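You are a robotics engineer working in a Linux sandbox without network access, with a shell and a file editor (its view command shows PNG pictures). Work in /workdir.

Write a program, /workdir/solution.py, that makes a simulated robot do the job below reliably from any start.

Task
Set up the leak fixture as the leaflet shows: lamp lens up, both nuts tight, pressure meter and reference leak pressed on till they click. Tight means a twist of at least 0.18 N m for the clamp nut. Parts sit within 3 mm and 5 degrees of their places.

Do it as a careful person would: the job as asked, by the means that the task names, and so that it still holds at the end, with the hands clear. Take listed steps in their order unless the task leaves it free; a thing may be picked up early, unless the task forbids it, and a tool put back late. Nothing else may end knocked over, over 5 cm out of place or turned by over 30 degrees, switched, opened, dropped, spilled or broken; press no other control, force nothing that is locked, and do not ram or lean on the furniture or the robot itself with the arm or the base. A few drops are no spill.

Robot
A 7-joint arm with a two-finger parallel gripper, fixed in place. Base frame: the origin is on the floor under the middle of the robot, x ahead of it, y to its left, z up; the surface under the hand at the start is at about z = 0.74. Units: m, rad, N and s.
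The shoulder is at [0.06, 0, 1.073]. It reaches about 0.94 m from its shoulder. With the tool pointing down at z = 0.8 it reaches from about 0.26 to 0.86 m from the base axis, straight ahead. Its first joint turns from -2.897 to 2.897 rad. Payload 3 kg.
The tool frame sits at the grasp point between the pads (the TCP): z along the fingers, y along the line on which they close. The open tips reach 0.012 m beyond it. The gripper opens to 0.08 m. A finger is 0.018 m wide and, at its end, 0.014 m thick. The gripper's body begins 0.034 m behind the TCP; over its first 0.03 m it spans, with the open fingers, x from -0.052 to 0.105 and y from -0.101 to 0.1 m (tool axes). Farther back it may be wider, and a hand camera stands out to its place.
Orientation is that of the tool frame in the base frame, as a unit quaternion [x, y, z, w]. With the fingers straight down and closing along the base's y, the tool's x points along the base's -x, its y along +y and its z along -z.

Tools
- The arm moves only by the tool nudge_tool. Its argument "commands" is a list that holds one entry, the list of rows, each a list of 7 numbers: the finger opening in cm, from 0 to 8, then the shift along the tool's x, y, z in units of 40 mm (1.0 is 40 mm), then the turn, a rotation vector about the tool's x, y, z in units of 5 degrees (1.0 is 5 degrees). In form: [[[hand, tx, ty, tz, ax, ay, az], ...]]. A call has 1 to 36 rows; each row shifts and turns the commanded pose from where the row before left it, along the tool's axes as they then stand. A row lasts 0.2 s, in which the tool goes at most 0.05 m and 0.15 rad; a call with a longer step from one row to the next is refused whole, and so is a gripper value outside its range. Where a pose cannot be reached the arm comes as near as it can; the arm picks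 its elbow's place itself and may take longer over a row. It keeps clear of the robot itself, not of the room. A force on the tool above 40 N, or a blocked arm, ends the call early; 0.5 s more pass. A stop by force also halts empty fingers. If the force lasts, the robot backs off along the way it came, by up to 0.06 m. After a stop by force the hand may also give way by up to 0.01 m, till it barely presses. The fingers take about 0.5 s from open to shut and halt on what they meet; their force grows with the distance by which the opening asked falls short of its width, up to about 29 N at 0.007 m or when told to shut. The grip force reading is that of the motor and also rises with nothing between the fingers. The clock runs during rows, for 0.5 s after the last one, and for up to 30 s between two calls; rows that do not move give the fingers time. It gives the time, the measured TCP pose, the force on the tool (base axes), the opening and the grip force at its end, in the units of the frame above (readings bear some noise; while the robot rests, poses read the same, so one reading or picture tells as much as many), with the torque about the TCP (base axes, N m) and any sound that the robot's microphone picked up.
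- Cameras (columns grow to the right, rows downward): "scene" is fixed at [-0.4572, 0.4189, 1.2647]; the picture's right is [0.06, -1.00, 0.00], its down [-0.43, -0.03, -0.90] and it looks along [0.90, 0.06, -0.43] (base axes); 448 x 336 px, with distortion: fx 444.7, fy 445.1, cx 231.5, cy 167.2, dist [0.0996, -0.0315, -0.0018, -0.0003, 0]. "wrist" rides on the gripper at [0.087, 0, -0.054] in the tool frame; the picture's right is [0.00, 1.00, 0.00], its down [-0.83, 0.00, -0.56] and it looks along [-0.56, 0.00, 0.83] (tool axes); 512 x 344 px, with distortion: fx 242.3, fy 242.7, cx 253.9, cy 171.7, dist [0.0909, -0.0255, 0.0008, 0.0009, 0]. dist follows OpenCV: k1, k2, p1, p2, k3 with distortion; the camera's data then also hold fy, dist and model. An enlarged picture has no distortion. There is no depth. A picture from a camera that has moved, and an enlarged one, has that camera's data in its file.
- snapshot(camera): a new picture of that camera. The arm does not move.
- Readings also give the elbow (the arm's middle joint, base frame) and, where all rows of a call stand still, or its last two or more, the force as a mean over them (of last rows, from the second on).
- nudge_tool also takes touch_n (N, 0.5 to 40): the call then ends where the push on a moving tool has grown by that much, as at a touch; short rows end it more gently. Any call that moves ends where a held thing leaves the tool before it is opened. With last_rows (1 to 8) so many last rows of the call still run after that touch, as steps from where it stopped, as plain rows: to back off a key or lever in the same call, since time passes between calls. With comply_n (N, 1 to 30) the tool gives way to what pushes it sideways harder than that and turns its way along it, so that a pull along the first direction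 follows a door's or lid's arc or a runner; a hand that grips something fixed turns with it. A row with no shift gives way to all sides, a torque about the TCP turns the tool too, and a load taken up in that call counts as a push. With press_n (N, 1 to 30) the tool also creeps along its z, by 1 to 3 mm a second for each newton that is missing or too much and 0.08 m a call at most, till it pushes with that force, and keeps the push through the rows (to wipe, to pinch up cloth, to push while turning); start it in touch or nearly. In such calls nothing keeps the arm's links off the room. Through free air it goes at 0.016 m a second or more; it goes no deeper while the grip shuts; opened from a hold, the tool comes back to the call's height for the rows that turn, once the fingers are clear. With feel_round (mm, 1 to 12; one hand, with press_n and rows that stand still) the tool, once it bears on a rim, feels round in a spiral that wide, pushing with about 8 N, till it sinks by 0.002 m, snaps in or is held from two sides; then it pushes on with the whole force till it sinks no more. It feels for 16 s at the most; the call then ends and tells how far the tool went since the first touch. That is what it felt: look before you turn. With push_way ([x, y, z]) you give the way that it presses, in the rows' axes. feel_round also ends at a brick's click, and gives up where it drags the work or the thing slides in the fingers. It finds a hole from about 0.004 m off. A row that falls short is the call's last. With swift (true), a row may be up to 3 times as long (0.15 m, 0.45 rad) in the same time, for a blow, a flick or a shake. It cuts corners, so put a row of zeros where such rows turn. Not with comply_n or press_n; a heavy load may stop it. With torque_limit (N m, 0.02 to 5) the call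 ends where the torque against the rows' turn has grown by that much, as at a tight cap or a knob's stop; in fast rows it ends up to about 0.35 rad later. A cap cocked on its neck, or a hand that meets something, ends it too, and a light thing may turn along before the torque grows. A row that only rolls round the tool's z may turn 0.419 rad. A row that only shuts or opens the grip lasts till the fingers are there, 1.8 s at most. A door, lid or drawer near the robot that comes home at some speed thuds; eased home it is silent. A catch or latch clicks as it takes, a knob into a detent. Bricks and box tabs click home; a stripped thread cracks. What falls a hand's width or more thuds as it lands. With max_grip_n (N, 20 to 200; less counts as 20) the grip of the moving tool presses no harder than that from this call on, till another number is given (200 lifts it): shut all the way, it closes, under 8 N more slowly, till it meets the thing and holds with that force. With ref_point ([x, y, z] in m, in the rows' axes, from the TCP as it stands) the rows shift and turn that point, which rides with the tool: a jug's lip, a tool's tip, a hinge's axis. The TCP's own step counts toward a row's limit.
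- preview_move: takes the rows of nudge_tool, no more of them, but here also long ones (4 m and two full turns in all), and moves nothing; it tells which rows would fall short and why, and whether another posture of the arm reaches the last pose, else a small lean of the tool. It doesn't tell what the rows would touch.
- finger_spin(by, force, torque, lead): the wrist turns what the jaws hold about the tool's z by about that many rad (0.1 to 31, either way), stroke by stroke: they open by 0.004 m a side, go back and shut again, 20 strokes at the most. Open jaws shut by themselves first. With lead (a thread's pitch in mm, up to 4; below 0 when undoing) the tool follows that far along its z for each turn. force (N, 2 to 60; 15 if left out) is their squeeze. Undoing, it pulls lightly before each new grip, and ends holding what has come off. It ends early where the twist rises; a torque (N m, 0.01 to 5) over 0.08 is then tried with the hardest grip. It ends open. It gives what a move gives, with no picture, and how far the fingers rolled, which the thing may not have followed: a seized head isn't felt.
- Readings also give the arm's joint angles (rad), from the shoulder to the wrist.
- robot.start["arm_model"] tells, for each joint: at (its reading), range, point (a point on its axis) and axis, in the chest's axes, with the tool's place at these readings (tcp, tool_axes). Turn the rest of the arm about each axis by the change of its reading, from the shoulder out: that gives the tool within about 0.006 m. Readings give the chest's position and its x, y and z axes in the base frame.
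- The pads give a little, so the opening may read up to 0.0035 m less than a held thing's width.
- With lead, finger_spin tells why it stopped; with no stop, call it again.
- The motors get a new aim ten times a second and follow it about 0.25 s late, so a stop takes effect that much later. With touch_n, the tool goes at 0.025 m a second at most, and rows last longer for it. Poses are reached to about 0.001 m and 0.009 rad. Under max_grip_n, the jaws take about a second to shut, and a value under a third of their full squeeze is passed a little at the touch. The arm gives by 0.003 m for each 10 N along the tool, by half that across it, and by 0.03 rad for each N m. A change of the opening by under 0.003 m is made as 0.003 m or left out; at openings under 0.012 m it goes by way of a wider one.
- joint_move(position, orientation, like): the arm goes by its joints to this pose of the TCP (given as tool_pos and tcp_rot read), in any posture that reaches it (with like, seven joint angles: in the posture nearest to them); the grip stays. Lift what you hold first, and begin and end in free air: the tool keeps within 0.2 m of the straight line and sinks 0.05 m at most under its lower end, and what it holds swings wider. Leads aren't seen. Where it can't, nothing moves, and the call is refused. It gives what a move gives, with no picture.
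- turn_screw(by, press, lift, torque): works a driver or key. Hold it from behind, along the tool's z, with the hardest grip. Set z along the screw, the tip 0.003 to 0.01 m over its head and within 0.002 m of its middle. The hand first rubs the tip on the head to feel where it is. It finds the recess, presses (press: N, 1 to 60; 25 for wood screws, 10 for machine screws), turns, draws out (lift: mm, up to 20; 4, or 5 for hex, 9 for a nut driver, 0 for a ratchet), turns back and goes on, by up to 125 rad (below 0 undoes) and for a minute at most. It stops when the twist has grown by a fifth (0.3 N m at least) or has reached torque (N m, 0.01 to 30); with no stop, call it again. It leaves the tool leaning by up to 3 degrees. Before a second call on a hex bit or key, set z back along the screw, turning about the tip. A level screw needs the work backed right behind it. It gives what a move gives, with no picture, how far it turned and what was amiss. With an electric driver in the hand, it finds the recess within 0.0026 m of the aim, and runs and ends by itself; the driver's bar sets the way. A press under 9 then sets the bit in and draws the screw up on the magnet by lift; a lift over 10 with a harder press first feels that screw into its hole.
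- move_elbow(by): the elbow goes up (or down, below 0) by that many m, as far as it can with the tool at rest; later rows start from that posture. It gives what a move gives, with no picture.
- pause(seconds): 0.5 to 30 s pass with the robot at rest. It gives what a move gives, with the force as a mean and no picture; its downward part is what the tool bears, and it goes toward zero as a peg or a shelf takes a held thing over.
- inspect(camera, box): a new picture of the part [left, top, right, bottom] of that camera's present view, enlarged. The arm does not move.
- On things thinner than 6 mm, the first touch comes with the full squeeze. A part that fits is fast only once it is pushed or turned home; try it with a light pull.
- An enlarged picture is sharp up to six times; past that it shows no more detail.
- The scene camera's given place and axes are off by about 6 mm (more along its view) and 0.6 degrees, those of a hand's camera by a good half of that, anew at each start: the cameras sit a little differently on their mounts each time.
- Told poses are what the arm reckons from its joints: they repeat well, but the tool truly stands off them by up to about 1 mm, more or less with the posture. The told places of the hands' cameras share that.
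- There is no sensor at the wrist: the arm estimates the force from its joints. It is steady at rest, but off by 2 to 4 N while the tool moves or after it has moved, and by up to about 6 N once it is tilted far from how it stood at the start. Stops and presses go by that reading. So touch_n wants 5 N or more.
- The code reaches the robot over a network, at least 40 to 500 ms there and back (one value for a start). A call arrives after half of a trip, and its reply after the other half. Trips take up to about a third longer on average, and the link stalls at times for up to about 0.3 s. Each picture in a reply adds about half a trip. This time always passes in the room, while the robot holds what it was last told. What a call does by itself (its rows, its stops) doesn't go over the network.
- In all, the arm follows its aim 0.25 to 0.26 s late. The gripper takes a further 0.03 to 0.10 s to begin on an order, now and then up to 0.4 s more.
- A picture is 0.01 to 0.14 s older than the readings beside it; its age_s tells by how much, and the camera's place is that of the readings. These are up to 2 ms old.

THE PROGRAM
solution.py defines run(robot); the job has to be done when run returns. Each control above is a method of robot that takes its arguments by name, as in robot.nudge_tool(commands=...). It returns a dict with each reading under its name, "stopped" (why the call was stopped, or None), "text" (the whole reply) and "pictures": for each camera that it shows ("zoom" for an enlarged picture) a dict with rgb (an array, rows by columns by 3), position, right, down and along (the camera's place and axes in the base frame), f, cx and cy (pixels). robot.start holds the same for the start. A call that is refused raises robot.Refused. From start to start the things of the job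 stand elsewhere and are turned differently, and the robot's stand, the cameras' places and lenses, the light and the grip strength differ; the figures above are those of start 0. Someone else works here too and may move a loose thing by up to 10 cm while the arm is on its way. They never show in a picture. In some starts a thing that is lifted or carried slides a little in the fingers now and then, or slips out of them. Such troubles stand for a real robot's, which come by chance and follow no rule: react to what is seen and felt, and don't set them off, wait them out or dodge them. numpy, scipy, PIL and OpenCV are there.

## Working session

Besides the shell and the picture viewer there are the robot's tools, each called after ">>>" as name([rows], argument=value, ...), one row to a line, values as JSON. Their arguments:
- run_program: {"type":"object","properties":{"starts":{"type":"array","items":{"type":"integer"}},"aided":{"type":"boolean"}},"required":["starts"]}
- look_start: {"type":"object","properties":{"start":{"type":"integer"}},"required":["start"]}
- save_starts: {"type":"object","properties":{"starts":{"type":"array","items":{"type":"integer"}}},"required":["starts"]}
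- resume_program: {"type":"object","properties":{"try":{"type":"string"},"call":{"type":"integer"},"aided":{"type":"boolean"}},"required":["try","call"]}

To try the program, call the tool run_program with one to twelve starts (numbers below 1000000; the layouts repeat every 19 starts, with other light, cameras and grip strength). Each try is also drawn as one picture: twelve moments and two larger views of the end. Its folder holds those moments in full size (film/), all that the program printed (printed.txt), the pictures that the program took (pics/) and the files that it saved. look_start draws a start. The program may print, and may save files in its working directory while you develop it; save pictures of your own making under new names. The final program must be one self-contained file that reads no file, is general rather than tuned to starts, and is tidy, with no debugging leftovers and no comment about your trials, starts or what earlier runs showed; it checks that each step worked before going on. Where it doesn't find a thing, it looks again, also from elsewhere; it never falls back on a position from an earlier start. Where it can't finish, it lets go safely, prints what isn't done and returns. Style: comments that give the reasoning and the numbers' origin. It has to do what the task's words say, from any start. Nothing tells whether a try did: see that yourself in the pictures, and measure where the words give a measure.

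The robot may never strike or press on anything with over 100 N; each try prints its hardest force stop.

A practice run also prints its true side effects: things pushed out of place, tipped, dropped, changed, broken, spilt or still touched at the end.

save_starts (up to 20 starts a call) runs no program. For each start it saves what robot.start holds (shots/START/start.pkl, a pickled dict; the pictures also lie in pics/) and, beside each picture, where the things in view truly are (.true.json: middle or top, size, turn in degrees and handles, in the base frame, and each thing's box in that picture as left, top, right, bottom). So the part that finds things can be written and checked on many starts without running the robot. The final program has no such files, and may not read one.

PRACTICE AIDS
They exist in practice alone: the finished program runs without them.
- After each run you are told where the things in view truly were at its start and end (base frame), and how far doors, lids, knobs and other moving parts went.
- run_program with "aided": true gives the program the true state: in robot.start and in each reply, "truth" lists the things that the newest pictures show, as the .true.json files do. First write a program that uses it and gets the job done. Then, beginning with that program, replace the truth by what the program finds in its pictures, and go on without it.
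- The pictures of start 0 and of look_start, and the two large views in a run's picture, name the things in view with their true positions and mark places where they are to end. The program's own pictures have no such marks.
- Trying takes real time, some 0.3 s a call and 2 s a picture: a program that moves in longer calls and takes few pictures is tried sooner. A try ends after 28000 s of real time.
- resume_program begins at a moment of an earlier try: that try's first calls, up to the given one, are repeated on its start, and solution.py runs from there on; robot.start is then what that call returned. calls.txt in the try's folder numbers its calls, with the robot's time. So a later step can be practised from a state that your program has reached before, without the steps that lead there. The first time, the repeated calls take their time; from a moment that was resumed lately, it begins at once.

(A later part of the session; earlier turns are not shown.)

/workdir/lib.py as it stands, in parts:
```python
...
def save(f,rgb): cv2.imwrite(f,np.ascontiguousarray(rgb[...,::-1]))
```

```bash
cd /workdir && cat src/b_shapes.py src/c_fit.py | grep -v '#D$'
```

```text
# ---------------------------------------------------------------------------
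# Outlines. Each thing is described by the edges that a camera at `eye` (in the
# thing's own frame, z up from its foot) sees of it. An edge is a table with one
# row per point: place, tangent, outward direction, and the mix of red, green
# and blue that falls off outward across it. All sizes are measured on enlarged
# pictures from the calibrated hand camera, to about 0.2 mm.
# ---------------------------------------------------------------------------

LIGHT = np.array([0.33, 0.33, 0.33])
DARK = -LIGHT
RED = np.array([0.5, -0.5, 0.0])
BLUE = np.array([-0.5, 0.0, 0.5])
ORANGE = np.array([0.6, -0.3, -0.3])
YELLOW = np.array([0.4, 0.2, -0.6])
EITHER = np.zeros(3)  # any change of colour: the ground behind the edge varies
CLOSE = 220.0  # from farther off, edges under a millimetre apart run together

# In the fixture's frame, with heights over the mat:
POST_X, STUD_TOP, BAR_SEAT = 70.0, 112.3, 80.6
PLATE_TOP, DOWEL_TOP = 20.0, 37.6
PORT_X, PORT_Y, PORT_TOP, NIPPLE_TOP = 80.0, -52.0, 28.0, 42.0
# Over the thing's own foot:
NEST_DECK, NEST_TOP, NEST_FLOOR = 25.4, 37.0, 14.6
RING_HEIGHT, REST_HEIGHT = 4.6, 13.4


def edge(points, tangents, outward, colour):
    return np.hstack(np.broadcast_arrays(points, tangents, outward, colour))


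def rim(radius, z, colour, eye, half=None, at=(0.0, 0.0), count=40):
    """A level circle, or its half that is 'near' to the eye or 'far' from it."""
    angles = np.linspace(0, 2 * np.pi, count, endpoint=False)
    outward = np.stack([np.cos(angles), np.sin(angles), 0 * angles], 1)
    points = radius * outward + [*at, z]
    rows = edge(points, np.cross(UP, outward), outward, colour)
    if half is None:
        return rows
    facing = np.sum(outward * unit((eye - points) * [1, 1, 0]), 1)
    return rows[facing > 0.15 if half == 'near' else facing < -0.15]


def line(a, b, outward, colour, count):
    a, b = np.array(a, float), np.array(b, float)
    return edge(a + np.linspace(0.07, 0.93, count)[:, None] * (b - a), unit(b - a), outward, colour)


def flanks(radius, low, high, colour, eye, at=(0.0, 0.0), count=8):
    """The two straight sides of a cylinder's silhouette."""
    toward = eye[:2] - at
    spread = np.degrees(np.arccos(min(radius / np.linalg.norm(toward), 1.0)))
    sides = [heading(bearing(toward) + way * spread) for way in (1, -1)]
    return np.vstack([line(radius * s + [*at, low], radius * s + [*at, high], s, colour, count) for s in sides])


def drum(radius, low, high, colour, eye, at=(0.0, 0.0), count=40):
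    """The two round ends of a cylinder's silhouette."""
    return np.vstack([rim(radius, low, colour, eye, 'near' if eye[2] > low else 'far', at, count),
                      rim(radius, high, colour, eye, 'far' if eye[2] > high else 'near', at, count)])


def past(rows, eye, radius, *levels):
    """Those of some edges that the eye sees past level discs round the axis."""
    way = (np.array(levels)[:, None] - rows[:, 2]) / (eye[2] - rows[:, 2] + 1e-9)
    crossing = rows[:, :2] + way[..., None] * (eye[:2] - rows[:, :2])
    return rows[~((way > 0) & (way < 1) & (np.linalg.norm(crossing, axis=-1) < radius)).any(0)]


def steepness(eye, z):
    """How steeply the eye looks down on a level: 0 from the side, below 0 from underneath."""
    return (eye[2] - z) / np.linalg.norm(eye[:2])


def block(corner, low, colour, eye):
    """The silhouette of a block round the z axis, and the edges between its faces that are in good view."""
    middle = UP * (corner[2] + low) / 2
    half, rows = corner - middle, []
    for first, second, along in (np.roll(np.eye(3), k, 0) for k in range(3)):
        for a, b in itertools.product((first, -first), (second, -second)):
            centre = middle + (a + b) * (half - 0.17 * along[2])  # the upright edges are a little rounded
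            less, more = np.sort(np.array([a, b]) @ unit(eye - centre))
            shown = min(1.0, 2 * np.linalg.norm(np.cross(along, unit(eye - centre))))  # next to nothing, end on
            count = int(shown * along @ half / (6.0 if less > 0 else 3.0)) + 1
            if count > 1 and (less < 0 < more or less > 0.25):
                rows.append(line(centre - along * half, centre + along * half, a + b, colour * (less < 0), count))
    return np.vstack(rows)


def bores(radius, x, low, high, eye, count):
    """The mouths of two holes through a block, on whichever of its faces is in view."""
    levels = [high] if steepness(eye, high) > 0.1 else [low] if steepness(eye, low) < -0.1 else []
    return [rim(radius, z, DARK, eye, at=(side * x, 0), count=count) for z in levels for side in (1, -1)]


def finger_outline(opening):
    """In the tool frame: the crisp edges of the pale fingers and their dark pads, from the pads' faces."""
    edges = (((8.22, 9.42, 12.0), (8.37, 9.37, -4.2), (0, -1, 0), LIGHT),
             ((8.2, 14.32, 10.5), (8.46, 14.32, -4.8), (0, 1, 0), LIGHT),
             ((8.9, 7.99, -5.21), (-9.35, 7.97, -5.21), (0, -1, 0), LIGHT),
             ((8.57, 15.18, -4.61), (9.9, 25.04, -21.51), (0, 1, 0), LIGHT),
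             ((-9.44, 7.75, -4.93), (-10.32, 13.04, -13.95), (0, -1, 0), LIGHT),
             ((6.5, 10.1, 12.03), (6.26, 13.59, 12.21), (0, 0, 1), LIGHT),
             ((-8.01, 2.0, -5.3), (-8.23, 8.0, -5.35), (-1, 0, 0), DARK))
    rows = np.vstack([line(a, b, outward, colour, 14) for a, b, outward, colour in edges])
    rows[:, 1] += opening / 2
    return np.vstack([rows, rows * ([1, -1, 1] * 3 + [1, 1, 1])])


def fixture_outline(eye):
    """Origin under the centre hole, x from the blue port to the red one, y toward the leaflet."""
    rows = [rim(2.85, PLATE_TOP, DARK, eye, count=12)]
    for side, colour in ((1, RED), (-1, BLUE)):
        rows += [drum(4.7, 20.6, 23.6, DARK, eye, at, 20) for at in ((side * 38, -66), (side * 100, 34))]
        rows.append(drum(10.63, 20.8, 27.35, colour, eye, (side * PORT_X, PORT_Y), 28))
    for a, b, outward in (((110, -77.7), (110, 44.1), (1, 0, 0)), ((-110, -77.7), (-110, 44.1), (-1, 0, 0)),
                          ((-110, -77.7), (110, -77.7), (0, -1, 0)), ((-110, 44.1), (110, 44.1), (0, 1, 0))):
        if (eye - [*a, 0]) @ outward < 0:  # only the far edges stand clean against the mat
            rows.append(line([*a, PLATE_TOP], [*b, PLATE_TOP], outward, LIGHT, 14))
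    return np.vstack(rows)


def leaflet_outline(eye):
    """The foot of the leaflet and the lowest part of its sides; z runs up the sheet."""
    return np.vstack([line((-210, 0, 0), (210, 0, 0), (0, 0, -1), LIGHT, 24)]
                     + [line((x, 0, 0), (x, 0, 80), (x / 210, 0, 0), LIGHT, 10) for x in (-210, 210)])


def nest_outline(eye):
    """The block with its dowel holes, as seen past the collar; the collar's chamfered mouth, or its side."""
    rows = np.vstack([block((44, 29, NEST_DECK), 0.5, EITHER, eye), *bores(3.6, 35, 0.3, NEST_DECK, eye, 16)])
    rows, steep = [past(rows, eye, 25.5, 29.0, 33.0, NEST_TOP)], steepness(eye, NEST_TOP)
    if steep > 0.1:
        rows += [rim(22.4, 36.4, DARK, eye, 'near'), rim(21.9, 35.5, DARK, eye, 'far')]
    if -0.7 < steep < 0.2:
        rows.append(rim(24.7, 36.8, EITHER, eye, 'near' if steep < 0 else 'far'))
    return np.vstack(rows)


def ring_outline(eye):
    """The outside and the inside of its wall."""
    return np.vstack([drum(29.4, 0.3, RING_HEIGHT, ORANGE, eye, count=48),
                      rim(25.4, RING_HEIGHT, -ORANGE, eye, 'near', count=48),
                      rim(25.4, 0.3, -ORANGE, eye, 'far', count=48)])


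def lamp_outline(eye):
    """The black body, and the lens with its yellow chip. Seen at a flat angle, an end glares all over."""
    steep = steepness(eye, 34)
    rows = [drum(20.8, 0.4, 33.6, EITHER, eye, count=28)]
    if steep > 0.05:
        rows += [rim(16.4, 32.8, LIGHT, eye, 'far'), rim(16.4, 34.1, LIGHT, eye, 'near'),
                 rim(5.0, 33.6, YELLOW, eye, count=20) if steep > 0.5 else rim(20.0, 34.0, LIGHT, eye, 'near')]
    if -2 < steep < 0.5:
        rows.append(flanks(21.0, 1, 33, EITHER, eye))
    if steepness(eye, 0) < -0.1:
        rows.append(rim(20.0, 0.0, EITHER, eye, 'near', count=16))
    return np.vstack(rows)


def bell_outline(eye):
    """The glass, which looks darker along its lowest 3.7 mm, and the steel boss on it."""
    rows = [rim(29.05, 3.7, EITHER, eye, 'near', count=48), flanks(29.05, 4, 24, EITHER, eye, count=4)]
    if eye[2] < 30:
        rows += [drum(28.9, 0.1, 25.2, EITHER, eye, count=48), rim(29.05, 0.0, EITHER, eye, 'near', count=32)]
        if steepness(eye, 0) < -0.3:
            rows.append(rim(26.5, 0.0, EITHER, eye, count=48))
        return np.vstack(rows)
    rows += [rim(28.7, 25.2, EITHER, eye, 'far', count=48), rim(11.64, 29.45, EITHER, eye, 'far')]
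    if np.linalg.norm(eye) < CLOSE:
        rows += [rim(radius, z, colour, eye, 'near', count=32) for radius, z, colour in (
            (29.05, 0.0, EITHER), (29.05, 25.1, EITHER), (11.6, 26.1, DARK), (11.15, 29.9, EITHER))]
    return np.vstack(rows)


def bar_outline(eye):
    """It is the same either way up."""
    return np.vstack([block((85.9, 12, 13.9), 0.4, BLUE, eye), *bores(5.75, POST_X, 0.1, 13.9, eye, 24)])


def nut_outline(eye):
    """18 teeth between radii 14.8 and 16.1 on a brass boss 6.4 high, and the bore."""
    corners = np.array([(16.14, 14.84)[k % 2] * heading(10 * k) for k in range(37)])
    middles, tangents = (corners[1:] + corners[:-1]) / 2, unit(np.diff(corners, axis=0))
    facing, steep = np.sum(unit(middles) * unit((eye - middles) * [1, 1, 0]), 1), steepness(eye, 20)
    rows = [edge(middles + z * UP, tangents, np.cross(tangents, UP), YELLOW)[side * np.sign(eye[2] - z) * facing > 0.35]
            for z, side in ((6.4, 1), (19.35, -1))]
    if steep > 0.1:  # from straight above, light shows through the bore
        rows.append(rim(4.23, 19.72, DARK if steep < 3 else EITHER, eye, count=32))
    if -1 < steep < 0.5:
        boss = np.vstack([flanks(9.0, 0.5, 6, EITHER, eye, count=3), rim(8.9, 0.4, EITHER, eye, 'near', count=28)])
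        rows += [flanks(16.0, 6.4, 19.35, YELLOW, eye, count=5), past(boss, eye, 16.0, 6.4)]
    if steepness(eye, 0) < -0.1:
        rows = [past(np.vstack(rows), eye, 9.3, 0.0, 3.0), rim(8.9, 0.4, EITHER, eye, 'far', count=28),
                rim(4.2, 0.8, DARK, eye, 'far', count=32)]
    return np.vstack(rows)


def meter_outline(eye):
    """The white dial, its black hub and the steel case, whose side mirrors the mat if it is seen steeply.
    The blue foot, which from above merges with its port, counts only from the side and from underneath."""
    steep, close = steepness(eye, 40), np.linalg.norm(eye) < CLOSE
    rows = [rim(18.9, 38.3, EITHER, eye, 'near')] if steep > -0.7 else []
    if close or steep < 0.5:
        rows.append(rim(18.8, 24.1, EITHER, eye, 'near'))
    if steep > 0.15:
        rows.append(rim(1.77, 39.7, DARK, eye, count=16))
        rows += ([rim(16.94, 39.6, LIGHT, eye, count=48), rim(17.8, 39.2, DARK, eye, 'near')] if close
                 else [rim(18.1, 39.0, LIGHT, eye, 'far', count=48)])
    if steep < 0.5:
        foot = np.vstack([rim(11.0, 0.5, BLUE, eye, 'near' if eye[2] > 0 else 'far'), flanks(11.0, 1, 18, BLUE, eye)])
        rows += [past(foot, eye, 19.0, 24.0), flanks(18.9, 24.5, 38, EITHER, eye, count=3)]
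    if steepness(eye, 0) < -0.2:
        rows += [past(rim(18.8, 24.1, EITHER, eye, 'far'), eye, 11.3, 0.0, 6.0, 12.0, 18.0),
                 rim(4.85, 1.0, DARK, eye, count=20)]
    return np.vstack(rows)


def leak_outline(eye):
    """z runs from the socket's mouth to the brass tip. Seen end on, the mouth merges with its port."""
    end_on = steepness(eye, 40) > 2
    shoulder = (10.4, 39.1) if abs(steepness(eye, 40)) > 1 else (9.5, 40.0)  # the two edges of a chamfer
    rows = [rim(*shoulder, RED, eye, 'far' if eye[2] > 40 else 'near')]
    if eye[2] > 60 and np.linalg.norm(eye) < CLOSE:  # the tip, the shoulder, and the groove between the halves
        rows += [rim(5.95, 43.1, -RED, eye, None if end_on else 'near'), rim(10.45, 38.9, EITHER, eye, 'near'),
                 rim(10.45, 19.0, LIGHT, eye, 'near', count=60), rim(11.0, 18.8, DARK, eye, 'near', count=60)]
    if not end_on:
        rows += [flanks(11.0, 1, 18, RED, eye, count=10), flanks(10.5, 20, 39, RED, eye, count=10),
                 rim(11.0, 0.5, RED, eye, 'near' if eye[2] > 0 else 'far')]
    return np.vstack(rows)


# ---------------------------------------------------------------------------
# Pictures, and fitting outlines to them.
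# ---------------------------------------------------------------------------

def box_corners(box):
    return np.array(list(itertools.product(*np.transpose(box))), float)


def camera_pose(data):
    pose = shift(*(1000 * np.array(data['position'])))
    pose[:3, :3] = Rotation.from_matrix(np.stack([data['right'], data['down'], data['along']], 1)).as_matrix()
    return pose


def edge_strength(slope, colour):
    return np.where(colour.any(-1), -np.sum(slope * colour, -1), np.linalg.norm(slope, axis=-1) / np.sqrt(3))


class Picture:
    """An enlarged picture: those have no distortion, so a pinhole describes them."""

    def __init__(self, data, tool=None, opening=None):
        self.rgb = data['rgb'].astype(np.float32)
        self.f, self.centre = data['f'], np.array([data['cx'], data['cy']])
        self.told = self.camera = camera_pose(data)
        self.tool, self.opening = tool, opening
        self.clear = np.ones(self.rgb.shape[:2], np.uint8)

    def correct(self, mount, margin):
        """Allow for how the camera truly sits on its mount, and blank out the fingers."""
        self.camera = self.told @ mount
        self.clear[:] = 1
        for low, high in finger_boxes(self.opening, self.opening):
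            self.blank(apply(self.tool, box_corners([low - margin, high + margin])))

    def blank(self, corners):
        """Leave out what a convex solid covers."""
        pixels = self.project(corners).clip(-2e4, 2e4).round().astype(np.int32)
        cv2.fillConvexPoly(self.clear, cv2.convexHull(pixels), 0)

    def without(self, solids):
        """A copy that leaves out what these convex solids cover."""
        other = copy.copy(self)
        other.clear = self.clear.copy()
        for corners in solids:
            other.blank(corners)
        return other

    def pixels(self, local):
        return local[..., :2] / np.maximum(local[..., 2:], 1.0) * self.f + self.centre

    def project(self, points):
        return self.pixels(apply(inv(self.camera), points))

    def on_level(self, pixels, z):
        """Where the rays through these pixels meet a level plane."""
        flat = (np.asarray(pixels, float) - self.centre) / self.f
        rays = np.concatenate([flat, np.ones(flat.shape[:-1] + (1,))], -1) @ self.camera[:3, :3].T
        return self.camera[:3, 3] + rays * (z - self.camera[2, 3]) / np.minimum(rays[..., 2:], -1e-3)

    def frames(self, points):
        """Whether none of these points is cut off by the picture's border."""
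        pixels = self.project(points)
        return np.all((pixels >= 0) & (pixels <= self.clear.shape[::-1]))

    def shows(self, pixels, border=3):
        rows, columns = self.clear.shape
        u, v = np.moveaxis(np.round(np.clip(pixels, -1, 1e4)).astype(int), -1, 0)
        inside = (u >= border) & (u < columns - border) & (v >= border) & (v < rows - border)
        return inside & (self.clear[v.clip(0, rows - 1), u.clip(0, columns - 1)] > 0)

    def trace(self, rows, view):
        """An outline's pixels, the way it runs there and its outward normals; `view` is its pose in the camera."""
        points, tangents, outward, _ = np.split(rows, 4, axis=1)
        pixels = self.pixels(apply(view, points))
        along = unit(self.pixels(apply(view, points + 0.1 * tangents)) - pixels)
        normals = along[:, ::-1] * [1, -1]
        normals *= np.sign(np.sum(normals * (self.pixels(apply(view, points + 0.1 * outward)) - pixels), 1))[:, None]
        return pixels, along, normals

    def edges(self, outline, view, reach):
        """Look across each point of an outline, up to `reach` mm, for the picture's edge.

        Gives the points in view, their pixels, normals and offsets to the edge, whether
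        there is one, and pixels per mm.
        """
        rows = outline(inv(view)[:3, 3])
        rows = rows[self.shows(self.pixels(apply(view, rows[:, :3])))]
        if not len(rows):
            return None
        points, colour = rows[:, :3], rows[:, 9:]
        pixels, along, normals = self.trace(rows, view)
        scale = self.f / np.median(apply(view, points)[:, 2])
        span = max(reach * scale, 1.5)
        offsets = np.arange(-np.ceil(span) - 3, np.ceil(span) + 3.1, 0.5)
        strips = (pixels[:, None, None] + offsets[:, None, None] * normals[:, None, None]
                  + np.array([-1.0, 0.0, 1.0])[:, None] * along[:, None, None]).astype(np.float32)
        strip = cv2.remap(self.rgb, strips.reshape(len(rows), -1, 2), None, cv2.INTER_CUBIC,
                          borderMode=cv2.BORDER_REPLICATE).reshape(len(rows), -1, 3, 3).mean(2)
        slope = 2 * gaussian_filter1d(strip, 1.5, axis=1, order=1)  # grey levels per pixel
        strength = edge_strength(slope, colour[:, None])
        inner = strength[:, 1:-1]
        peaks = (inner >= strength[:, :-2]) & (inner > strength[:, 2:]) & (np.abs(offsets[1:-1]) <= span)
        peaks &= (inner > 3.0) & self.shows(strips[:, 1:-1, 1], 1)  # grain alone makes slopes of 1 to 2
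        merit = np.where(peaks, np.sqrt(np.abs(inner)) * np.exp(-0.5 * (offsets[1:-1] / span) ** 2), 0)
        best, each = np.argmax(merit, 1) + 1, np.arange(len(rows))
        before, at, after = (strength[each, best + k] for k in (-1, 0, 1))
        offset = offsets[best] + 0.25 * (before - after) / np.minimum(before - 2 * at + after, -1e-6)
        return points, pixels, normals, offset, peaks.any(1), scale


def solve(outline, pictures, views, slack, reaches):
    """Find the unknowns that lay an outline on the pictures' edges.

    `views(x)` gives the thing's pose in each camera; `slack` is how far each unknown may
    be from zero. Returns them with the share of the outline that lies on edges.
    """
    slack = np.array(slack, float)
    free = np.flatnonzero(slack)
    x = np.zeros(len(slack))

    def match(reach):
        found = [(k, p.edges(outline, view, reach)) for k, (p, view) in enumerate(zip(pictures, views(x)))]
        return [(k, *edges) for k, edges in found if edges is not None]

    def misses(matches, x):
        poses = views(x)
        return np.concatenate([(np.sum((pictures[k].pixels(apply(poses[k], points)) - pixels) * normals, 1)
                                - offset)[hit] / scale for k, points, pixels, normals, offset, hit, scale in matches])

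    for reach in reaches:
        matches = match(reach)
        if sum(m[5].sum() for m in matches) < 10:
            return x, 0.0
        spread = max(reach / 4, 0.4 / max(m[6] for m in matches))
        miss = misses(matches, x)
        slopes = np.stack([(misses(matches, x + 0.01 * np.eye(len(x))[k]) - miss) / 0.01 for k in free], 1)
        change = np.zeros(len(free))
        for _ in range(5):  # Cauchy weights, so that hidden stretches and foreign edges don't pull
            weight = 1 / (spread ** 2 + (miss + slopes @ change) ** 2) / 4
            change = -np.linalg.solve(slopes.T @ (slopes * weight[:, None]) + np.diag(slack[free] ** -2),
                                      slopes.T @ (miss * weight) + x[free] / slack[free] ** 2)
        x[free] += change
    matches = match(0.6)
    close = [hit & (np.abs(offset) < max(1.0, 0.35 * scale)) for *_, offset, hit, scale in matches]
    return x, sum(c.sum() for c in close) / max(sum(len(c) for c in close), 30)


def fit(outline, pictures, pose, slack, reach=3.0, about=None):
    """Refine a pose by shifts and turns in the frame `about` (level axes at its origin if left out)."""
    about = shift(*pose[:3, 3]) if about is None else about
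    own = inv(about) @ pose
    cameras = [inv(p.camera) @ about for p in pictures]
    reaches = [reach, reach, reach / 2, min(reach / 2, 1.0), 0.6, 0.6]
    x, score = solve(outline, pictures, lambda x: [c @ step(x) @ own for c in cameras], slack, reaches)
    return about @ step(x) @ own, score


def best_of(fits):
    return max(fits, key=lambda entry: entry[1])


def search(outline, pictures, poses, shifts, blur=1.2):
    """Of these poses, each moved by each of these shifts, the one that lays the outline best on edges."""
    sums, counts, sizes = np.zeros((3, len(poses), len(shifts)))
    for picture in pictures:
        camera = inv(picture.camera)
        sigma = max(0.7, blur * picture.f / max((camera @ poses[0])[2, 3], 30.0))
        # Scaled so that a sharp step of 40 grey levels makes a slope of 1.
        slopes = np.stack(np.gradient(cv2.GaussianBlur(picture.rgb, (0, 0), sigma), axis=(1, 0)), 2) * sigma / 16
        for k, pose in enumerate(poses):
            view = camera @ pose
            rows = outline(inv(view)[:3, 3])
            normals = picture.trace(rows, view)[2].astype(np.float32)
            pixels = picture.pixels(apply(view, rows[:, :3]) + (shifts @ camera[:3, :3].T)[:, None])
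            seen = picture.shows(pixels, 1)
            u, v = np.moveaxis(np.where(seen[..., None], pixels.round(), 0).astype(int), -1, 0)
            strength = edge_strength(np.einsum('snkc,nk->snc', slopes[v, u], normals), rows[:, 9:])
            sums[k] += np.sum(np.tanh(strength.clip(0)) * seen, 1)
            counts[k] += seen.sum(1)
            sizes[k] += len(rows)
    scores = sums / np.maximum(counts, 0.6 * sizes)  # hiding most of the outline must not pay
    k, j = np.unravel_index(scores.argmax(), scores.shape)
    return shift(*shifts[j]) @ poses[k]


def grid(reach, spacing, first=(1, 0, 0), second=(0, 1, 0)):
    """Shifts on a grid in the plane of two directions, up to `reach` from zero."""
    steps = np.arange(-(reach // spacing), reach // spacing + 1) * spacing
    pairs = np.array([pair for pair in itertools.product(steps, steps) if np.hypot(*pair) <= reach])
    return pairs @ np.array([first, second], float)
```

View /workdir/runs/068_start125/film.png

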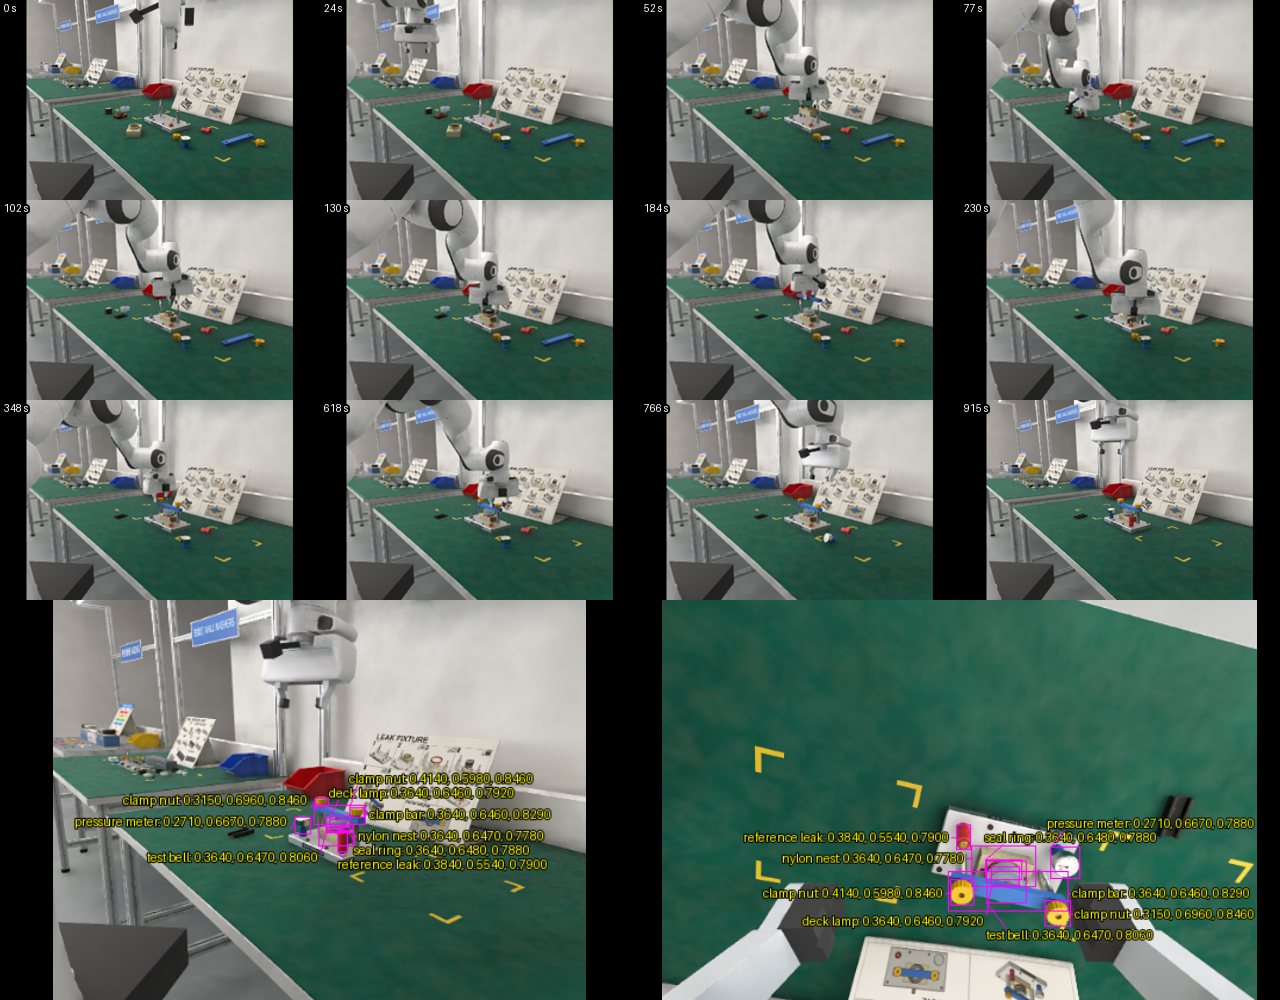

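>>> run_program(starts=[129,130,131,132,133,134,135,136,137,138,139,140])

```text
start 129: the program ran to its end; ended at 994 s after 362 calls; force stops 0; side effects: none; picture: runs/069_start129/film.png
truly, at the start (base frame, m): nylon nest middle [0.53, 0.605, 0.758], turned 0.0 degrees; seal ring middle [0.362, 0.757, 0.755], turned 98.0 degrees; deck lamp middle [0.759, 0.364, 0.757], turned -156.0 degrees; test bell middle [0.424, 0.669, 0.755], turned 158.0 degrees; clamp bar middle [0.753, 0.143, 0.747], turned 60.0 degrees; pressure meter middle [0.736, 0.272, 0.759], turned 158.0 degrees; reference leak middle [0.855, 0.256, 0.751], turned 72.0 degrees; clamp nut middle [0.718, 0.454, 0.75], turned -169.0 degrees; clamp nut middle [0.481, 0.347, 0.75], turned -3.0 degrees; seal rest middle [0.362, 0.757, 0.746], turned 8.0 degrees
truly, at the end (base frame, m): nylon nest middle [0.577, 0.435, 0.778], turned 135.0 degrees; seal ring middle [0.577, 0.434, 0.788], turned 27.0 degrees; deck lamp middle [0.577, 0.436, 0.792], turned -177.0 degrees; test bell middle [0.577, 0.435, 0.806], turned 105.0 degrees; clamp bar middle [0.577, 0.435, 0.829], turned -45.0 degrees; pressure meter middle [0.483, 0.455, 0.788], turned -7.0 degrees; reference leak middle [0.596, 0.342, 0.79], turned -63.0 degrees; clamp nut middle [0.626, 0.385, 0.846], turned -15.0 degrees; clamp nut middle [0.527, 0.484, 0.846], turned -31.0 degrees
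fit the nest: it slipped out of the fingers
fit the seal ring: the fingers did not shut on it
fit the seal ring: it has to be taken another way
The fixture is set up.

start 130: the program ran to its end; ended at 771 s after 326 calls; force stops 0; side effects: none; picture: runs/069_start130/film.png
truly, at the start (base frame, m): nylon nest middle [0.455, 0.556, 0.758], turned -160.0 degrees; seal ring middle [0.367, 0.665, 0.755], turned 136.0 degrees; deck lamp middle [0.434, 0.35, 0.757], turned -44.0 degrees; test bell middle [0.726, 0.484, 0.755], turned 148.0 degrees; clamp bar middle [0.826, 0.362, 0.747], turned -33.0 degrees; pressure meter middle [0.849, 0.165, 0.759], turned 169.0 degrees; reference leak middle [0.744, 0.238, 0.751], turned 56.0 degrees; clamp nut middle [0.658, 0.221, 0.75], turned 128.0 degrees; clamp nut middle [0.683, 0.049, 0.75], turned 120.0 degrees
truly, at the end (base frame, m): nylon nest middle [0.612, 0.4, 0.778], turned 135.0 degrees; seal ring middle [0.612, 0.401, 0.788], turned 83.0 degrees; deck lamp middle [0.611, 0.4, 0.792], turned -80.0 degrees; test bell middle [0.611, 0.401, 0.806], turned 136.0 degrees; clamp bar middle [0.613, 0.399, 0.829], turned -45.0 degrees; pressure meter middle [0.518, 0.419, 0.788], turned -164.0 degrees; reference leak middle [0.631, 0.306, 0.79], turned -71.0 degrees; clamp nut middle [0.661, 0.35, 0.846], turned 81.0 degrees; clamp nut middle [0.562, 0.449, 0.846], turned 156.0 degrees
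fit the reference leak: it slipped out of the fingers
The fixture is set up.

start 131: the program ran to its end; ended at 829 s after 279 calls; force stops 0; side effects: none; picture: runs/069_start131/film.png
truly, at the start (base frame, m): nylon nest middle [0.374, 0.587, 0.758], turned -168.0 degrees; seal ring middle [0.387, 0.732, 0.755], turned 105.0 degrees; deck lamp middle [0.523, 0.62, 0.757], turned 59.0 degrees; test bell middle [0.158, 0.629, 0.755], turned -67.0 degrees; clamp bar middle [0.485, 0.219, 0.747], turned 173.0 degrees; pressure meter middle [0.462, 0.36, 0.759], turned 145.0 degrees; reference leak middle [0.76, 0.413, 0.751], turned -19.0 degrees; clamp nut middle [0.664, 0.523, 0.75], turned 81.0 degrees; clamp nut middle [0.74, 0.263, 0.75], turned -49.0 degrees
truly, at the end (base frame, m): nylon nest middle [0.541, 0.471, 0.778], turned 135.0 degrees; seal ring middle [0.542, 0.471, 0.788], turned -172.0 degrees; deck lamp middle [0.54, 0.471, 0.792], turned 15.0 degrees; test bell middle [0.541, 0.47, 0.806], turned -135.0 degrees; clamp bar middle [0.541, 0.471, 0.829], turned 135.0 degrees; pressure meter middle [0.396, 0.404, 0.759], turned 57.0 degrees; reference leak middle [0.76, 0.413, 0.751], turned -19.0 degrees; clamp nut middle [0.59, 0.421, 0.846], turned -134.0 degrees; clamp nut middle [0.491, 0.52, 0.846], turned -41.0 degrees
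fit the pressure meter: it is not where it was
fit the pressure meter: it is not where it was
Stopped: the pressure meter was not found. Not done: fit the pressure meter; fit the reference leak.

start 132: the program ran to its end; ended at 723 s after 307 calls; force stops 0; side effects: none; picture: runs/069_start132/film.png
truly, at the start (base frame, m): nylon nest middle [0.413, 0.63, 0.758], turned -141.0 degrees; seal ring middle [0.362, 0.726, 0.755], turned 169.0 degrees; deck lamp middle [0.534, 0.578, 0.757], turned -4.0 degrees; test bell middle [0.344, 0.492, 0.755], turned -43.0 degrees; clamp bar middle [0.86, 0.35, 0.747], turned 129.0 degrees; pressure meter middle [0.692, 0.468, 0.759], turned 31.0 degrees; reference leak middle [0.709, 0.188, 0.751], turned 24.0 degrees; clamp nut middle [0.53, 0.126, 0.75], turned -129.0 degrees; clamp nut middle [0.826, 0.22, 0.75], turned -48.0 degrees
truly, at the end (base frame, m): nylon nest middle [0.576, 0.434, 0.778], turned 135.0 degrees; seal ring middle [0.576, 0.435, 0.788], turned 72.0 degrees; deck lamp middle [0.576, 0.433, 0.792], turned -49.0 degrees; test bell middle [0.576, 0.434, 0.806], turned -97.0 degrees; clamp bar middle [0.576, 0.434, 0.829], turned 135.0 degrees; pressure meter middle [0.483, 0.455, 0.788], turned 10.0 degrees; reference leak middle [0.596, 0.342, 0.79], turned -40.0 degrees; clamp nut middle [0.527, 0.484, 0.846], turned -129.0 degrees; clamp nut middle [0.626, 0.385, 0.846], turned -65.0 degrees
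The fixture is set up.

start 133: the program ran to its end; ended at 825 s after 313 calls; force stops 0; side effects: none; picture: runs/069_start133/film.png
truly, at the start (base frame, m): nylon nest middle [0.302, 0.602, 0.758], turned 61.0 degrees; seal ring middle [0.233, 0.748, 0.755], turned 157.0 degrees; deck lamp middle [0.132, 0.661, 0.757], turned 36.0 degrees; test bell middle [0.455, 0.704, 0.755], turned -133.0 degrees; clamp bar middle [0.805, 0.28, 0.747], turned 77.0 degrees; pressure meter middle [0.607, 0.147, 0.759], turned 138.0 degrees; reference leak middle [0.595, 0.336, 0.751], turned 59.0 degrees; clamp nut middle [0.644, 0.577, 0.75], turned 132.0 degrees; clamp nut middle [0.697, 0.521, 0.75], turned -71.0 degrees
truly, at the end (base frame, m): nylon nest middle [0.506, 0.506, 0.778], turned -45.0 degrees; seal ring middle [0.506, 0.506, 0.788], turned 180.0 degrees; deck lamp middle [0.506, 0.505, 0.792], turned 39.0 degrees; test bell middle [0.505, 0.505, 0.806], turned -96.0 degrees; clamp bar middle [0.506, 0.505, 0.829], turned 135.0 degrees; pressure meter middle [0.412, 0.525, 0.788], turned -59.0 degrees; reference leak middle [0.525, 0.412, 0.79], turned 27.0 degrees; clamp nut middle [0.555, 0.456, 0.846], turned 83.0 degrees; clamp nut middle [0.456, 0.555, 0.846], turned -81.0 degrees
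fit the reference leak: it slipped out of the fingers
The fixture is set up.

start 134: the program ran to its end; ended at 877 s after 345 calls; force stops 0; side effects: none; picture: runs/069_start134/film.png
truly, at the start (base frame, m): nylon nest middle [0.365, 0.572, 0.758], turned -93.0 degrees; seal ring middle [0.214, 0.558, 0.755], turned 172.0 degrees; deck lamp middle [0.383, 0.462, 0.757], turned -45.0 degrees; test bell middle [0.455, 0.7, 0.755], turned -66.0 degrees; clamp bar middle [0.66, 0.292, 0.747], turned 33.0 degrees; pressure meter middle [0.715, 0.448, 0.759], turned 133.0 degrees; reference leak middle [0.773, 0.263, 0.751], turned 22.0 degrees; clamp nut middle [0.912, 0.25, 0.75], turned -119.0 degrees; clamp nut middle [0.831, 0.242, 0.75], turned 118.0 degrees; seal rest middle [0.214, 0.558, 0.746], turned 82.0 degrees
truly, at the end (base frame, m): nylon nest middle [0.576, 0.435, 0.778], turned 135.0 degrees; seal ring middle [0.576, 0.436, 0.788], turned 94.0 degrees; deck lamp middle [0.575, 0.435, 0.792], turned -97.0 degrees; test bell middle [0.576, 0.435, 0.806], turned -135.0 degrees; clamp bar middle [0.576, 0.436, 0.829], turned -45.0 degrees; pressure meter middle [0.483, 0.455, 0.788], turned 136.0 degrees; reference leak middle [0.596, 0.342, 0.79], turned -18.0 degrees; clamp nut middle [0.626, 0.385, 0.846], turned 95.0 degrees; clamp nut middle [0.527, 0.484, 0.846], turned 120.0 degrees
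fit the nest: it slipped out of the fingers
fit the nut on the red side: it slipped out of the fingers
The fixture is set up.

start 135: the program ran to its end; ended at 747 s after 304 calls; force stops 0; side effects: none; picture: runs/069_start135/film.png
truly, at the start (base frame, m): nylon nest middle [0.439, 0.74, 0.758], turned -106.0 degrees; seal ring middle [0.22, 0.755, 0.755], turned 120.0 degrees; deck lamp middle [0.575, 0.58, 0.757], turned -23.0 degrees; test bell middle [0.256, 0.633, 0.755], turned 107.0 degrees; clamp bar middle [0.755, 0.149, 0.747], turned -99.0 degrees; pressure meter middle [0.429, 0.411, 0.759], turned -124.0 degrees; reference leak middle [0.674, 0.501, 0.751], turned 40.0 degrees; clamp nut middle [0.584, 0.362, 0.75], turned 74.0 degrees; clamp nut middle [0.567, 0.293, 0.75], turned 139.0 degrees
truly, at the end (base frame, m): nylon nest middle [0.506, 0.505, 0.778], turned -45.0 degrees; seal ring middle [0.506, 0.506, 0.788], turned -172.0 degrees; deck lamp middle [0.505, 0.504, 0.792], turned 12.0 degrees; test bell middle [0.505, 0.505, 0.806], turned 118.0 degrees; clamp bar middle [0.505, 0.505, 0.829], turned -45.0 degrees; pressure meter middle [0.412, 0.525, 0.788], turned 9.0 degrees; reference leak middle [0.525, 0.412, 0.79], turned -18.0 degrees; clamp nut middle [0.555, 0.456, 0.846], turned 119.0 degrees; clamp nut middle [0.456, 0.555, 0.846], turned 137.0 degrees
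The fixture is set up.

start 136: the program ran to its end; ended at 784 s after 308 calls; force stops 0; side effects: none; picture: runs/069_start136/film.png
truly, at the start (base frame, m): nylon nest middle [0.435, 0.562, 0.758], turned 105.0 degrees; seal ring middle [0.341, 0.476, 0.755], turned 159.0 degrees; deck lamp middle [0.638, 0.524, 0.757], turned 95.0 degrees; test bell middle [0.342, 0.7, 0.755], turned -1.0 degrees; clamp bar middle [0.448, 0.191, 0.747], turned -113.0 degrees; pressure meter middle [0.708, 0.251, 0.759], turned -64.0 degrees; reference leak middle [0.776, 0.021, 0.751], turned 136.0 degrees; clamp nut middle [0.695, 0.471, 0.75], turned -168.0 degrees; clamp nut middle [0.779, 0.228, 0.75], turned 172.0 degrees; seal rest middle [0.341, 0.476, 0.746], turned 69.0 degrees
truly, at the end (base frame, m): nylon nest middle [0.612, 0.4, 0.778], turned 135.0 degrees; seal ring middle [0.611, 0.4, 0.788], turned 104.0 degrees; deck lamp middle [0.611, 0.401, 0.792], turned 82.0 degrees; test bell middle [0.612, 0.399, 0.806], turned -64.0 degrees; clamp bar middle [0.613, 0.399, 0.829], turned 135.0 degrees; pressure meter middle [0.518, 0.419, 0.788], turned 146.0 degrees; reference leak middle [0.631, 0.306, 0.79], turned -52.0 degrees; clamp nut middle [0.661, 0.35, 0.846], turned -2.0 degrees; clamp nut middle [0.562, 0.449, 0.846], turned -170.0 degrees
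fit the pressure meter: it slipped out of the fingers
The fixture is set up.

start 137: the program ran to its end; ended at 763 s after 321 calls; force stops 0; side effects: none; picture: runs/069_start137/film.png
truly, at the start (base frame, m): nylon nest middle [0.481, 0.523, 0.758], turned -77.0 degrees; seal ring middle [0.251, 0.525, 0.755], turned 147.0 degrees; deck lamp middle [0.683, 0.497, 0.757], turned -112.0 degrees; test bell middle [0.403, 0.709, 0.755], turned 107.0 degrees; clamp bar middle [0.825, 0.28, 0.747], turned 141.0 degrees; pressure meter middle [0.775, 0.224, 0.759], turned 35.0 degrees; reference leak middle [0.529, 0.201, 0.751], turned -50.0 degrees; clamp nut middle [0.794, 0.036, 0.75], turned 90.0 degrees; clamp nut middle [0.699, 0.254, 0.75], turned -169.0 degrees
truly, at the end (base frame, m): nylon nest middle [0.611, 0.4, 0.778], turned -45.0 degrees; seal ring middle [0.612, 0.4, 0.788], turned 88.0 degrees; deck lamp middle [0.61, 0.401, 0.792], turned -149.0 degrees; test bell middle [0.611, 0.399, 0.806], turned 54.0 degrees; clamp bar middle [0.612, 0.401, 0.829], turned 135.0 degrees; pressure meter middle [0.518, 0.419, 0.788], turned 135.0 degrees; reference leak middle [0.631, 0.306, 0.79], turned -71.0 degrees; clamp nut middle [0.562, 0.449, 0.846], turned 106.0 degrees; clamp nut middle [0.661, 0.35, 0.846], turned -149.0 degrees
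fit the nest: it is not where it was
fit the reference leak: it sits badly in the fingers
The fixture is set up.

start 138: the program ran to its end; ended at 791 s after 314 calls; force stops 0; side effects: none; picture: runs/069_start138/film.png
truly, at the start (base frame, m): nylon nest middle [0.477, 0.686, 0.758], turned -26.0 degrees; seal ring middle [0.273, 0.516, 0.755], turned 108.0 degrees; deck lamp middle [0.422, 0.542, 0.757], turned 156.0 degrees; test bell middle [0.61, 0.566, 0.755], turned -77.0 degrees; clamp bar middle [0.804, 0.37, 0.747], turned -65.0 degrees; pressure meter middle [0.631, 0.207, 0.759], turned 153.0 degrees; reference leak middle [0.793, 0.055, 0.751], turned 177.0 degrees; clamp nut middle [0.715, 0.231, 0.75], turned 0.0 degrees; clamp nut middle [0.698, 0.485, 0.75], turned -120.0 degrees; seal rest middle [0.273, 0.516, 0.746], turned 18.0 degrees
truly, at the end (base frame, m): nylon nest middle [0.577, 0.435, 0.778], turned -45.0 degrees; seal ring middle [0.577, 0.436, 0.788], turned 87.0 degrees; deck lamp middle [0.576, 0.436, 0.792], turned 127.0 degrees; test bell middle [0.576, 0.436, 0.806], turned -89.0 degrees; clamp bar middle [0.576, 0.435, 0.829], turned -45.0 degrees; pressure meter middle [0.483, 0.455, 0.788], turned -44.0 degrees; reference leak middle [0.596, 0.342, 0.79], turned -18.0 degrees; clamp nut middle [0.527, 0.484, 0.846], turned 2.0 degrees; clamp nut middle [0.626, 0.385, 0.846], turned 17.0 degrees
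fit the reference leak: it slipped out of the fingers
The fixture is set up.

start 139: the program ran to its end; ended at 754 s after 309 calls; force stops 0; side effects: none; picture: runs/069_start139/film.png
truly, at the start (base frame, m): nylon nest middle [0.303, 0.601, 0.758], turned -30.0 degrees; seal ring middle [0.228, 0.778, 0.755], turned 128.0 degrees; deck lamp middle [0.447, 0.702, 0.757], turned 107.0 degrees; test bell middle [0.571, 0.652, 0.755], turned -127.0 degrees; clamp bar middle [0.745, 0.277, 0.747], turned -71.0 degrees; pressure meter middle [0.436, 0.342, 0.759], turned 19.0 degrees; reference leak middle [0.644, 0.497, 0.751], turned -43.0 degrees; clamp nut middle [0.697, 0.517, 0.75], turned 170.0 degrees; clamp nut middle [0.606, 0.319, 0.75], turned 100.0 degrees
truly, at the end (base frame, m): nylon nest middle [0.505, 0.505, 0.778], turned -45.0 degrees; seal ring middle [0.506, 0.505, 0.788], turned -173.0 degrees; deck lamp middle [0.505, 0.505, 0.792], turned 166.0 degrees; test bell middle [0.505, 0.505, 0.806], turned -148.0 degrees; clamp bar middle [0.505, 0.506, 0.829], turned 135.0 degrees; pressure meter middle [0.412, 0.525, 0.788], turned 158.0 degrees; reference leak middle [0.607, 0.497, 0.75], turned -131.0 degrees; clamp nut middle [0.555, 0.456, 0.846], turned 143.0 degrees; clamp nut middle [0.456, 0.555, 0.846], turned 101.0 degrees
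fit the bar: it slipped out of the fingers
fit the bar: it slipped out of the fingers
fit the reference leak: it slipped out of the fingers
Stopped: the reference leak is out of reach. Not done: fit the reference leak.

start 140: the program ran to its end; ended at 735 s after 292 calls; force stops 0; side effects: none; picture: runs/069_start140/film.png
truly, at the start (base frame, m): nylon nest middle [0.598, 0.676, 0.758], turned -37.0 degrees; seal ring middle [0.339, 0.506, 0.755], turned 125.0 degrees; deck lamp middle [0.411, 0.395, 0.757], turned 3.0 degrees; test bell middle [0.471, 0.495, 0.755], turned 176.0 degrees; clamp bar middle [0.822, 0.123, 0.747], turned -108.0 degrees; pressure meter middle [0.669, 0.43, 0.759], turned -41.0 degrees; reference leak middle [0.551, 0.164, 0.751], turned -172.0 degrees; clamp nut middle [0.573, 0.514, 0.75], turned 106.0 degrees; clamp nut middle [0.719, 0.171, 0.75], turned -2.0 degrees
truly, at the end (base frame, m): nylon nest middle [0.647, 0.365, 0.778], turned -45.0 degrees; seal ring middle [0.647, 0.365, 0.788], turned 82.0 degrees; deck lamp middle [0.647, 0.365, 0.792], turned -40.0 degrees; test bell middle [0.647, 0.365, 0.806], turned 139.0 degrees; clamp bar middle [0.647, 0.365, 0.829], turned 135.0 degrees; pressure meter middle [0.554, 0.384, 0.788], turned 66.0 degrees; reference leak middle [0.667, 0.271, 0.79], turned -48.0 degrees; clamp nut middle [0.697, 0.315, 0.846], turned 37.0 degrees; clamp nut middle [0.598, 0.414, 0.846], turned -9.0 degrees
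The fixture is set up.
```

```bash
cd /workdir && ls runs/069_start131 runs/069_start131/pics | head -30; ls runs/069_start131/pics | wc -l; tail -50 runs/069_start131/calls.txt | cut -c1-150; ls runs/069_start131/pics | grep png | tail -30 | tr '\n' ' '
```

```text
runs/069_start131:
calls.txt
film
film.png
pics
printed.txt
solution.py

runs/069_start131/pics:
000_scene.json
000_scene.png
000_wrist.json
000_wrist.png
001_zoom.json
001_zoom.png
003_zoom.json
003_zoom.png
004_zoom.json
004_zoom.png
005_zoom.json
005_zoom.png
006_zoom.json
006_zoom.png
009_zoom.json
009_zoom.png
010_zoom.json
010_zoom.png
011_zoom.json
011_zoom.png
012_zoom.json
284
230 686.3 s inspect
231 723.6 s finger_spin
232 724.0 s inspect
233 726.2 s nudge_tool
234 729.8 s nudge_tool
235 730.1 s inspect
236 730.6 s inspect
237 731.4 s inspect
238 732.2 s inspect
239 734.5 s nudge_tool
240 736.7 s nudge_tool
241 737.1 s inspect
242 737.6 s inspect
243 744.2 s nudge_tool
244 744.6 s inspect
245 745.3 s inspect
246 747.7 s nudge_tool
247 753.4 s nudge_tool
248 753.8 s inspect
249 754.4 s inspect
250 757.2 s nudge_tool
251 757.6 s inspect
252 758.1 s inspect
253 761.9 s nudge_tool
254 762.2 s inspect
255 762.7 s inspect
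256 768.8 s nudge_tool
257 769.2 s inspect
258 772.7 s nudge_tool
259 773.0 s inspect
260 773.5 s inspect
261 778.0 s nudge_tool
262 778.4 s inspect
263 782.7 s nudge_tool
264 783.1 s inspect
265 787.0 s nudge_tool
266 787.4 s inspect
267 791.7 s nudge_tool
268 792.0 s inspect
269 792.5 s inspect
270 794.7 s nudge_tool
271 795.9 s move_elbow
272 801.1 s nudge_tool
273 801.4 s inspect
274 809.2 s nudge_tool
275 809.6 s inspect
276 818.2 s nudge_tool
277 818.6 s inspect
278 826.5 s nudge_tool
279 828.8 s nudge_tool
261_zoom.png 264_zoom.png 267_zoom.png 269_zoom.png 272_zoom.png 275_zoom.png 276_zoom.png 277_zoom.png 278_zoom.png 281_zoom.png 282_zoom.png 284_zoom.png 285_zoom.png 288_zoom.png 289_zoom.png 291_zoom.png 292_zoom.png 295_zoom.png 296_zoom.png 298_zoom.png 300_zoom.png 301_zoom.png 303_zoom.png 305_zoom.png 307_zoom.png 309_zoom.png 310_zoom.png 314_zoom.png 317_zoom.png 319_zoom.png 
```

View /workdir/runs/069_start131/film.png

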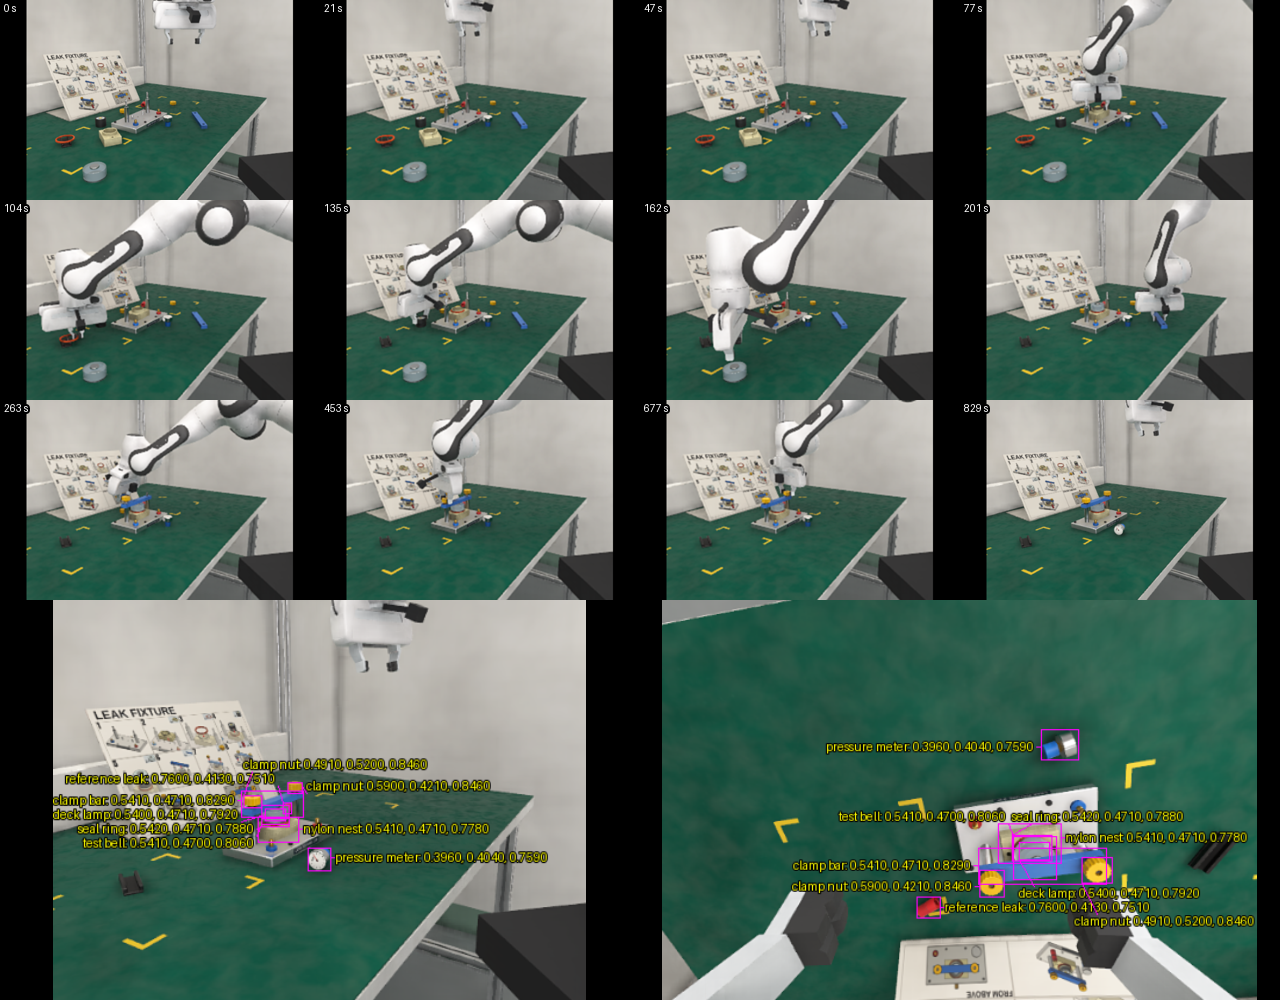

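```bash
cd /workdir && cat > tmp/sheet.py <<'EOF'
import sys,glob,os
from PIL import Image, ImageDraw
run,lo,hi=sys.argv[1],int(sys.argv[2]),int(sys.argv[3]); w=int(sys.argv[4]) if len(sys.argv)>4 else 320
fs=[f for f in sorted(glob.glob(f'runs/{run}/pics/*_zoom.png')) if lo<=int(os.path.basename(f)[:3])<=hi]
nc=1280//w; h=w*344//512; nr=-(-len(fs)//nc)
S=Image.new('RGB',(nc*w,nr*h))
for k,f in enumerate(fs):
    im=Image.open(f).convert('RGB').resize((w,h),Image.LANCZOS); ImageDraw.Draw(im).text((3,3),os.path.basename(f)[:3],fill='yellow'); S.paste(im,(k%nc*w,k//nc*h))
S.save('tmp/a.png'); print(len(fs))
EOF
python3 tmp/sheet.py 069_start131 272 310
```

```text
23
```

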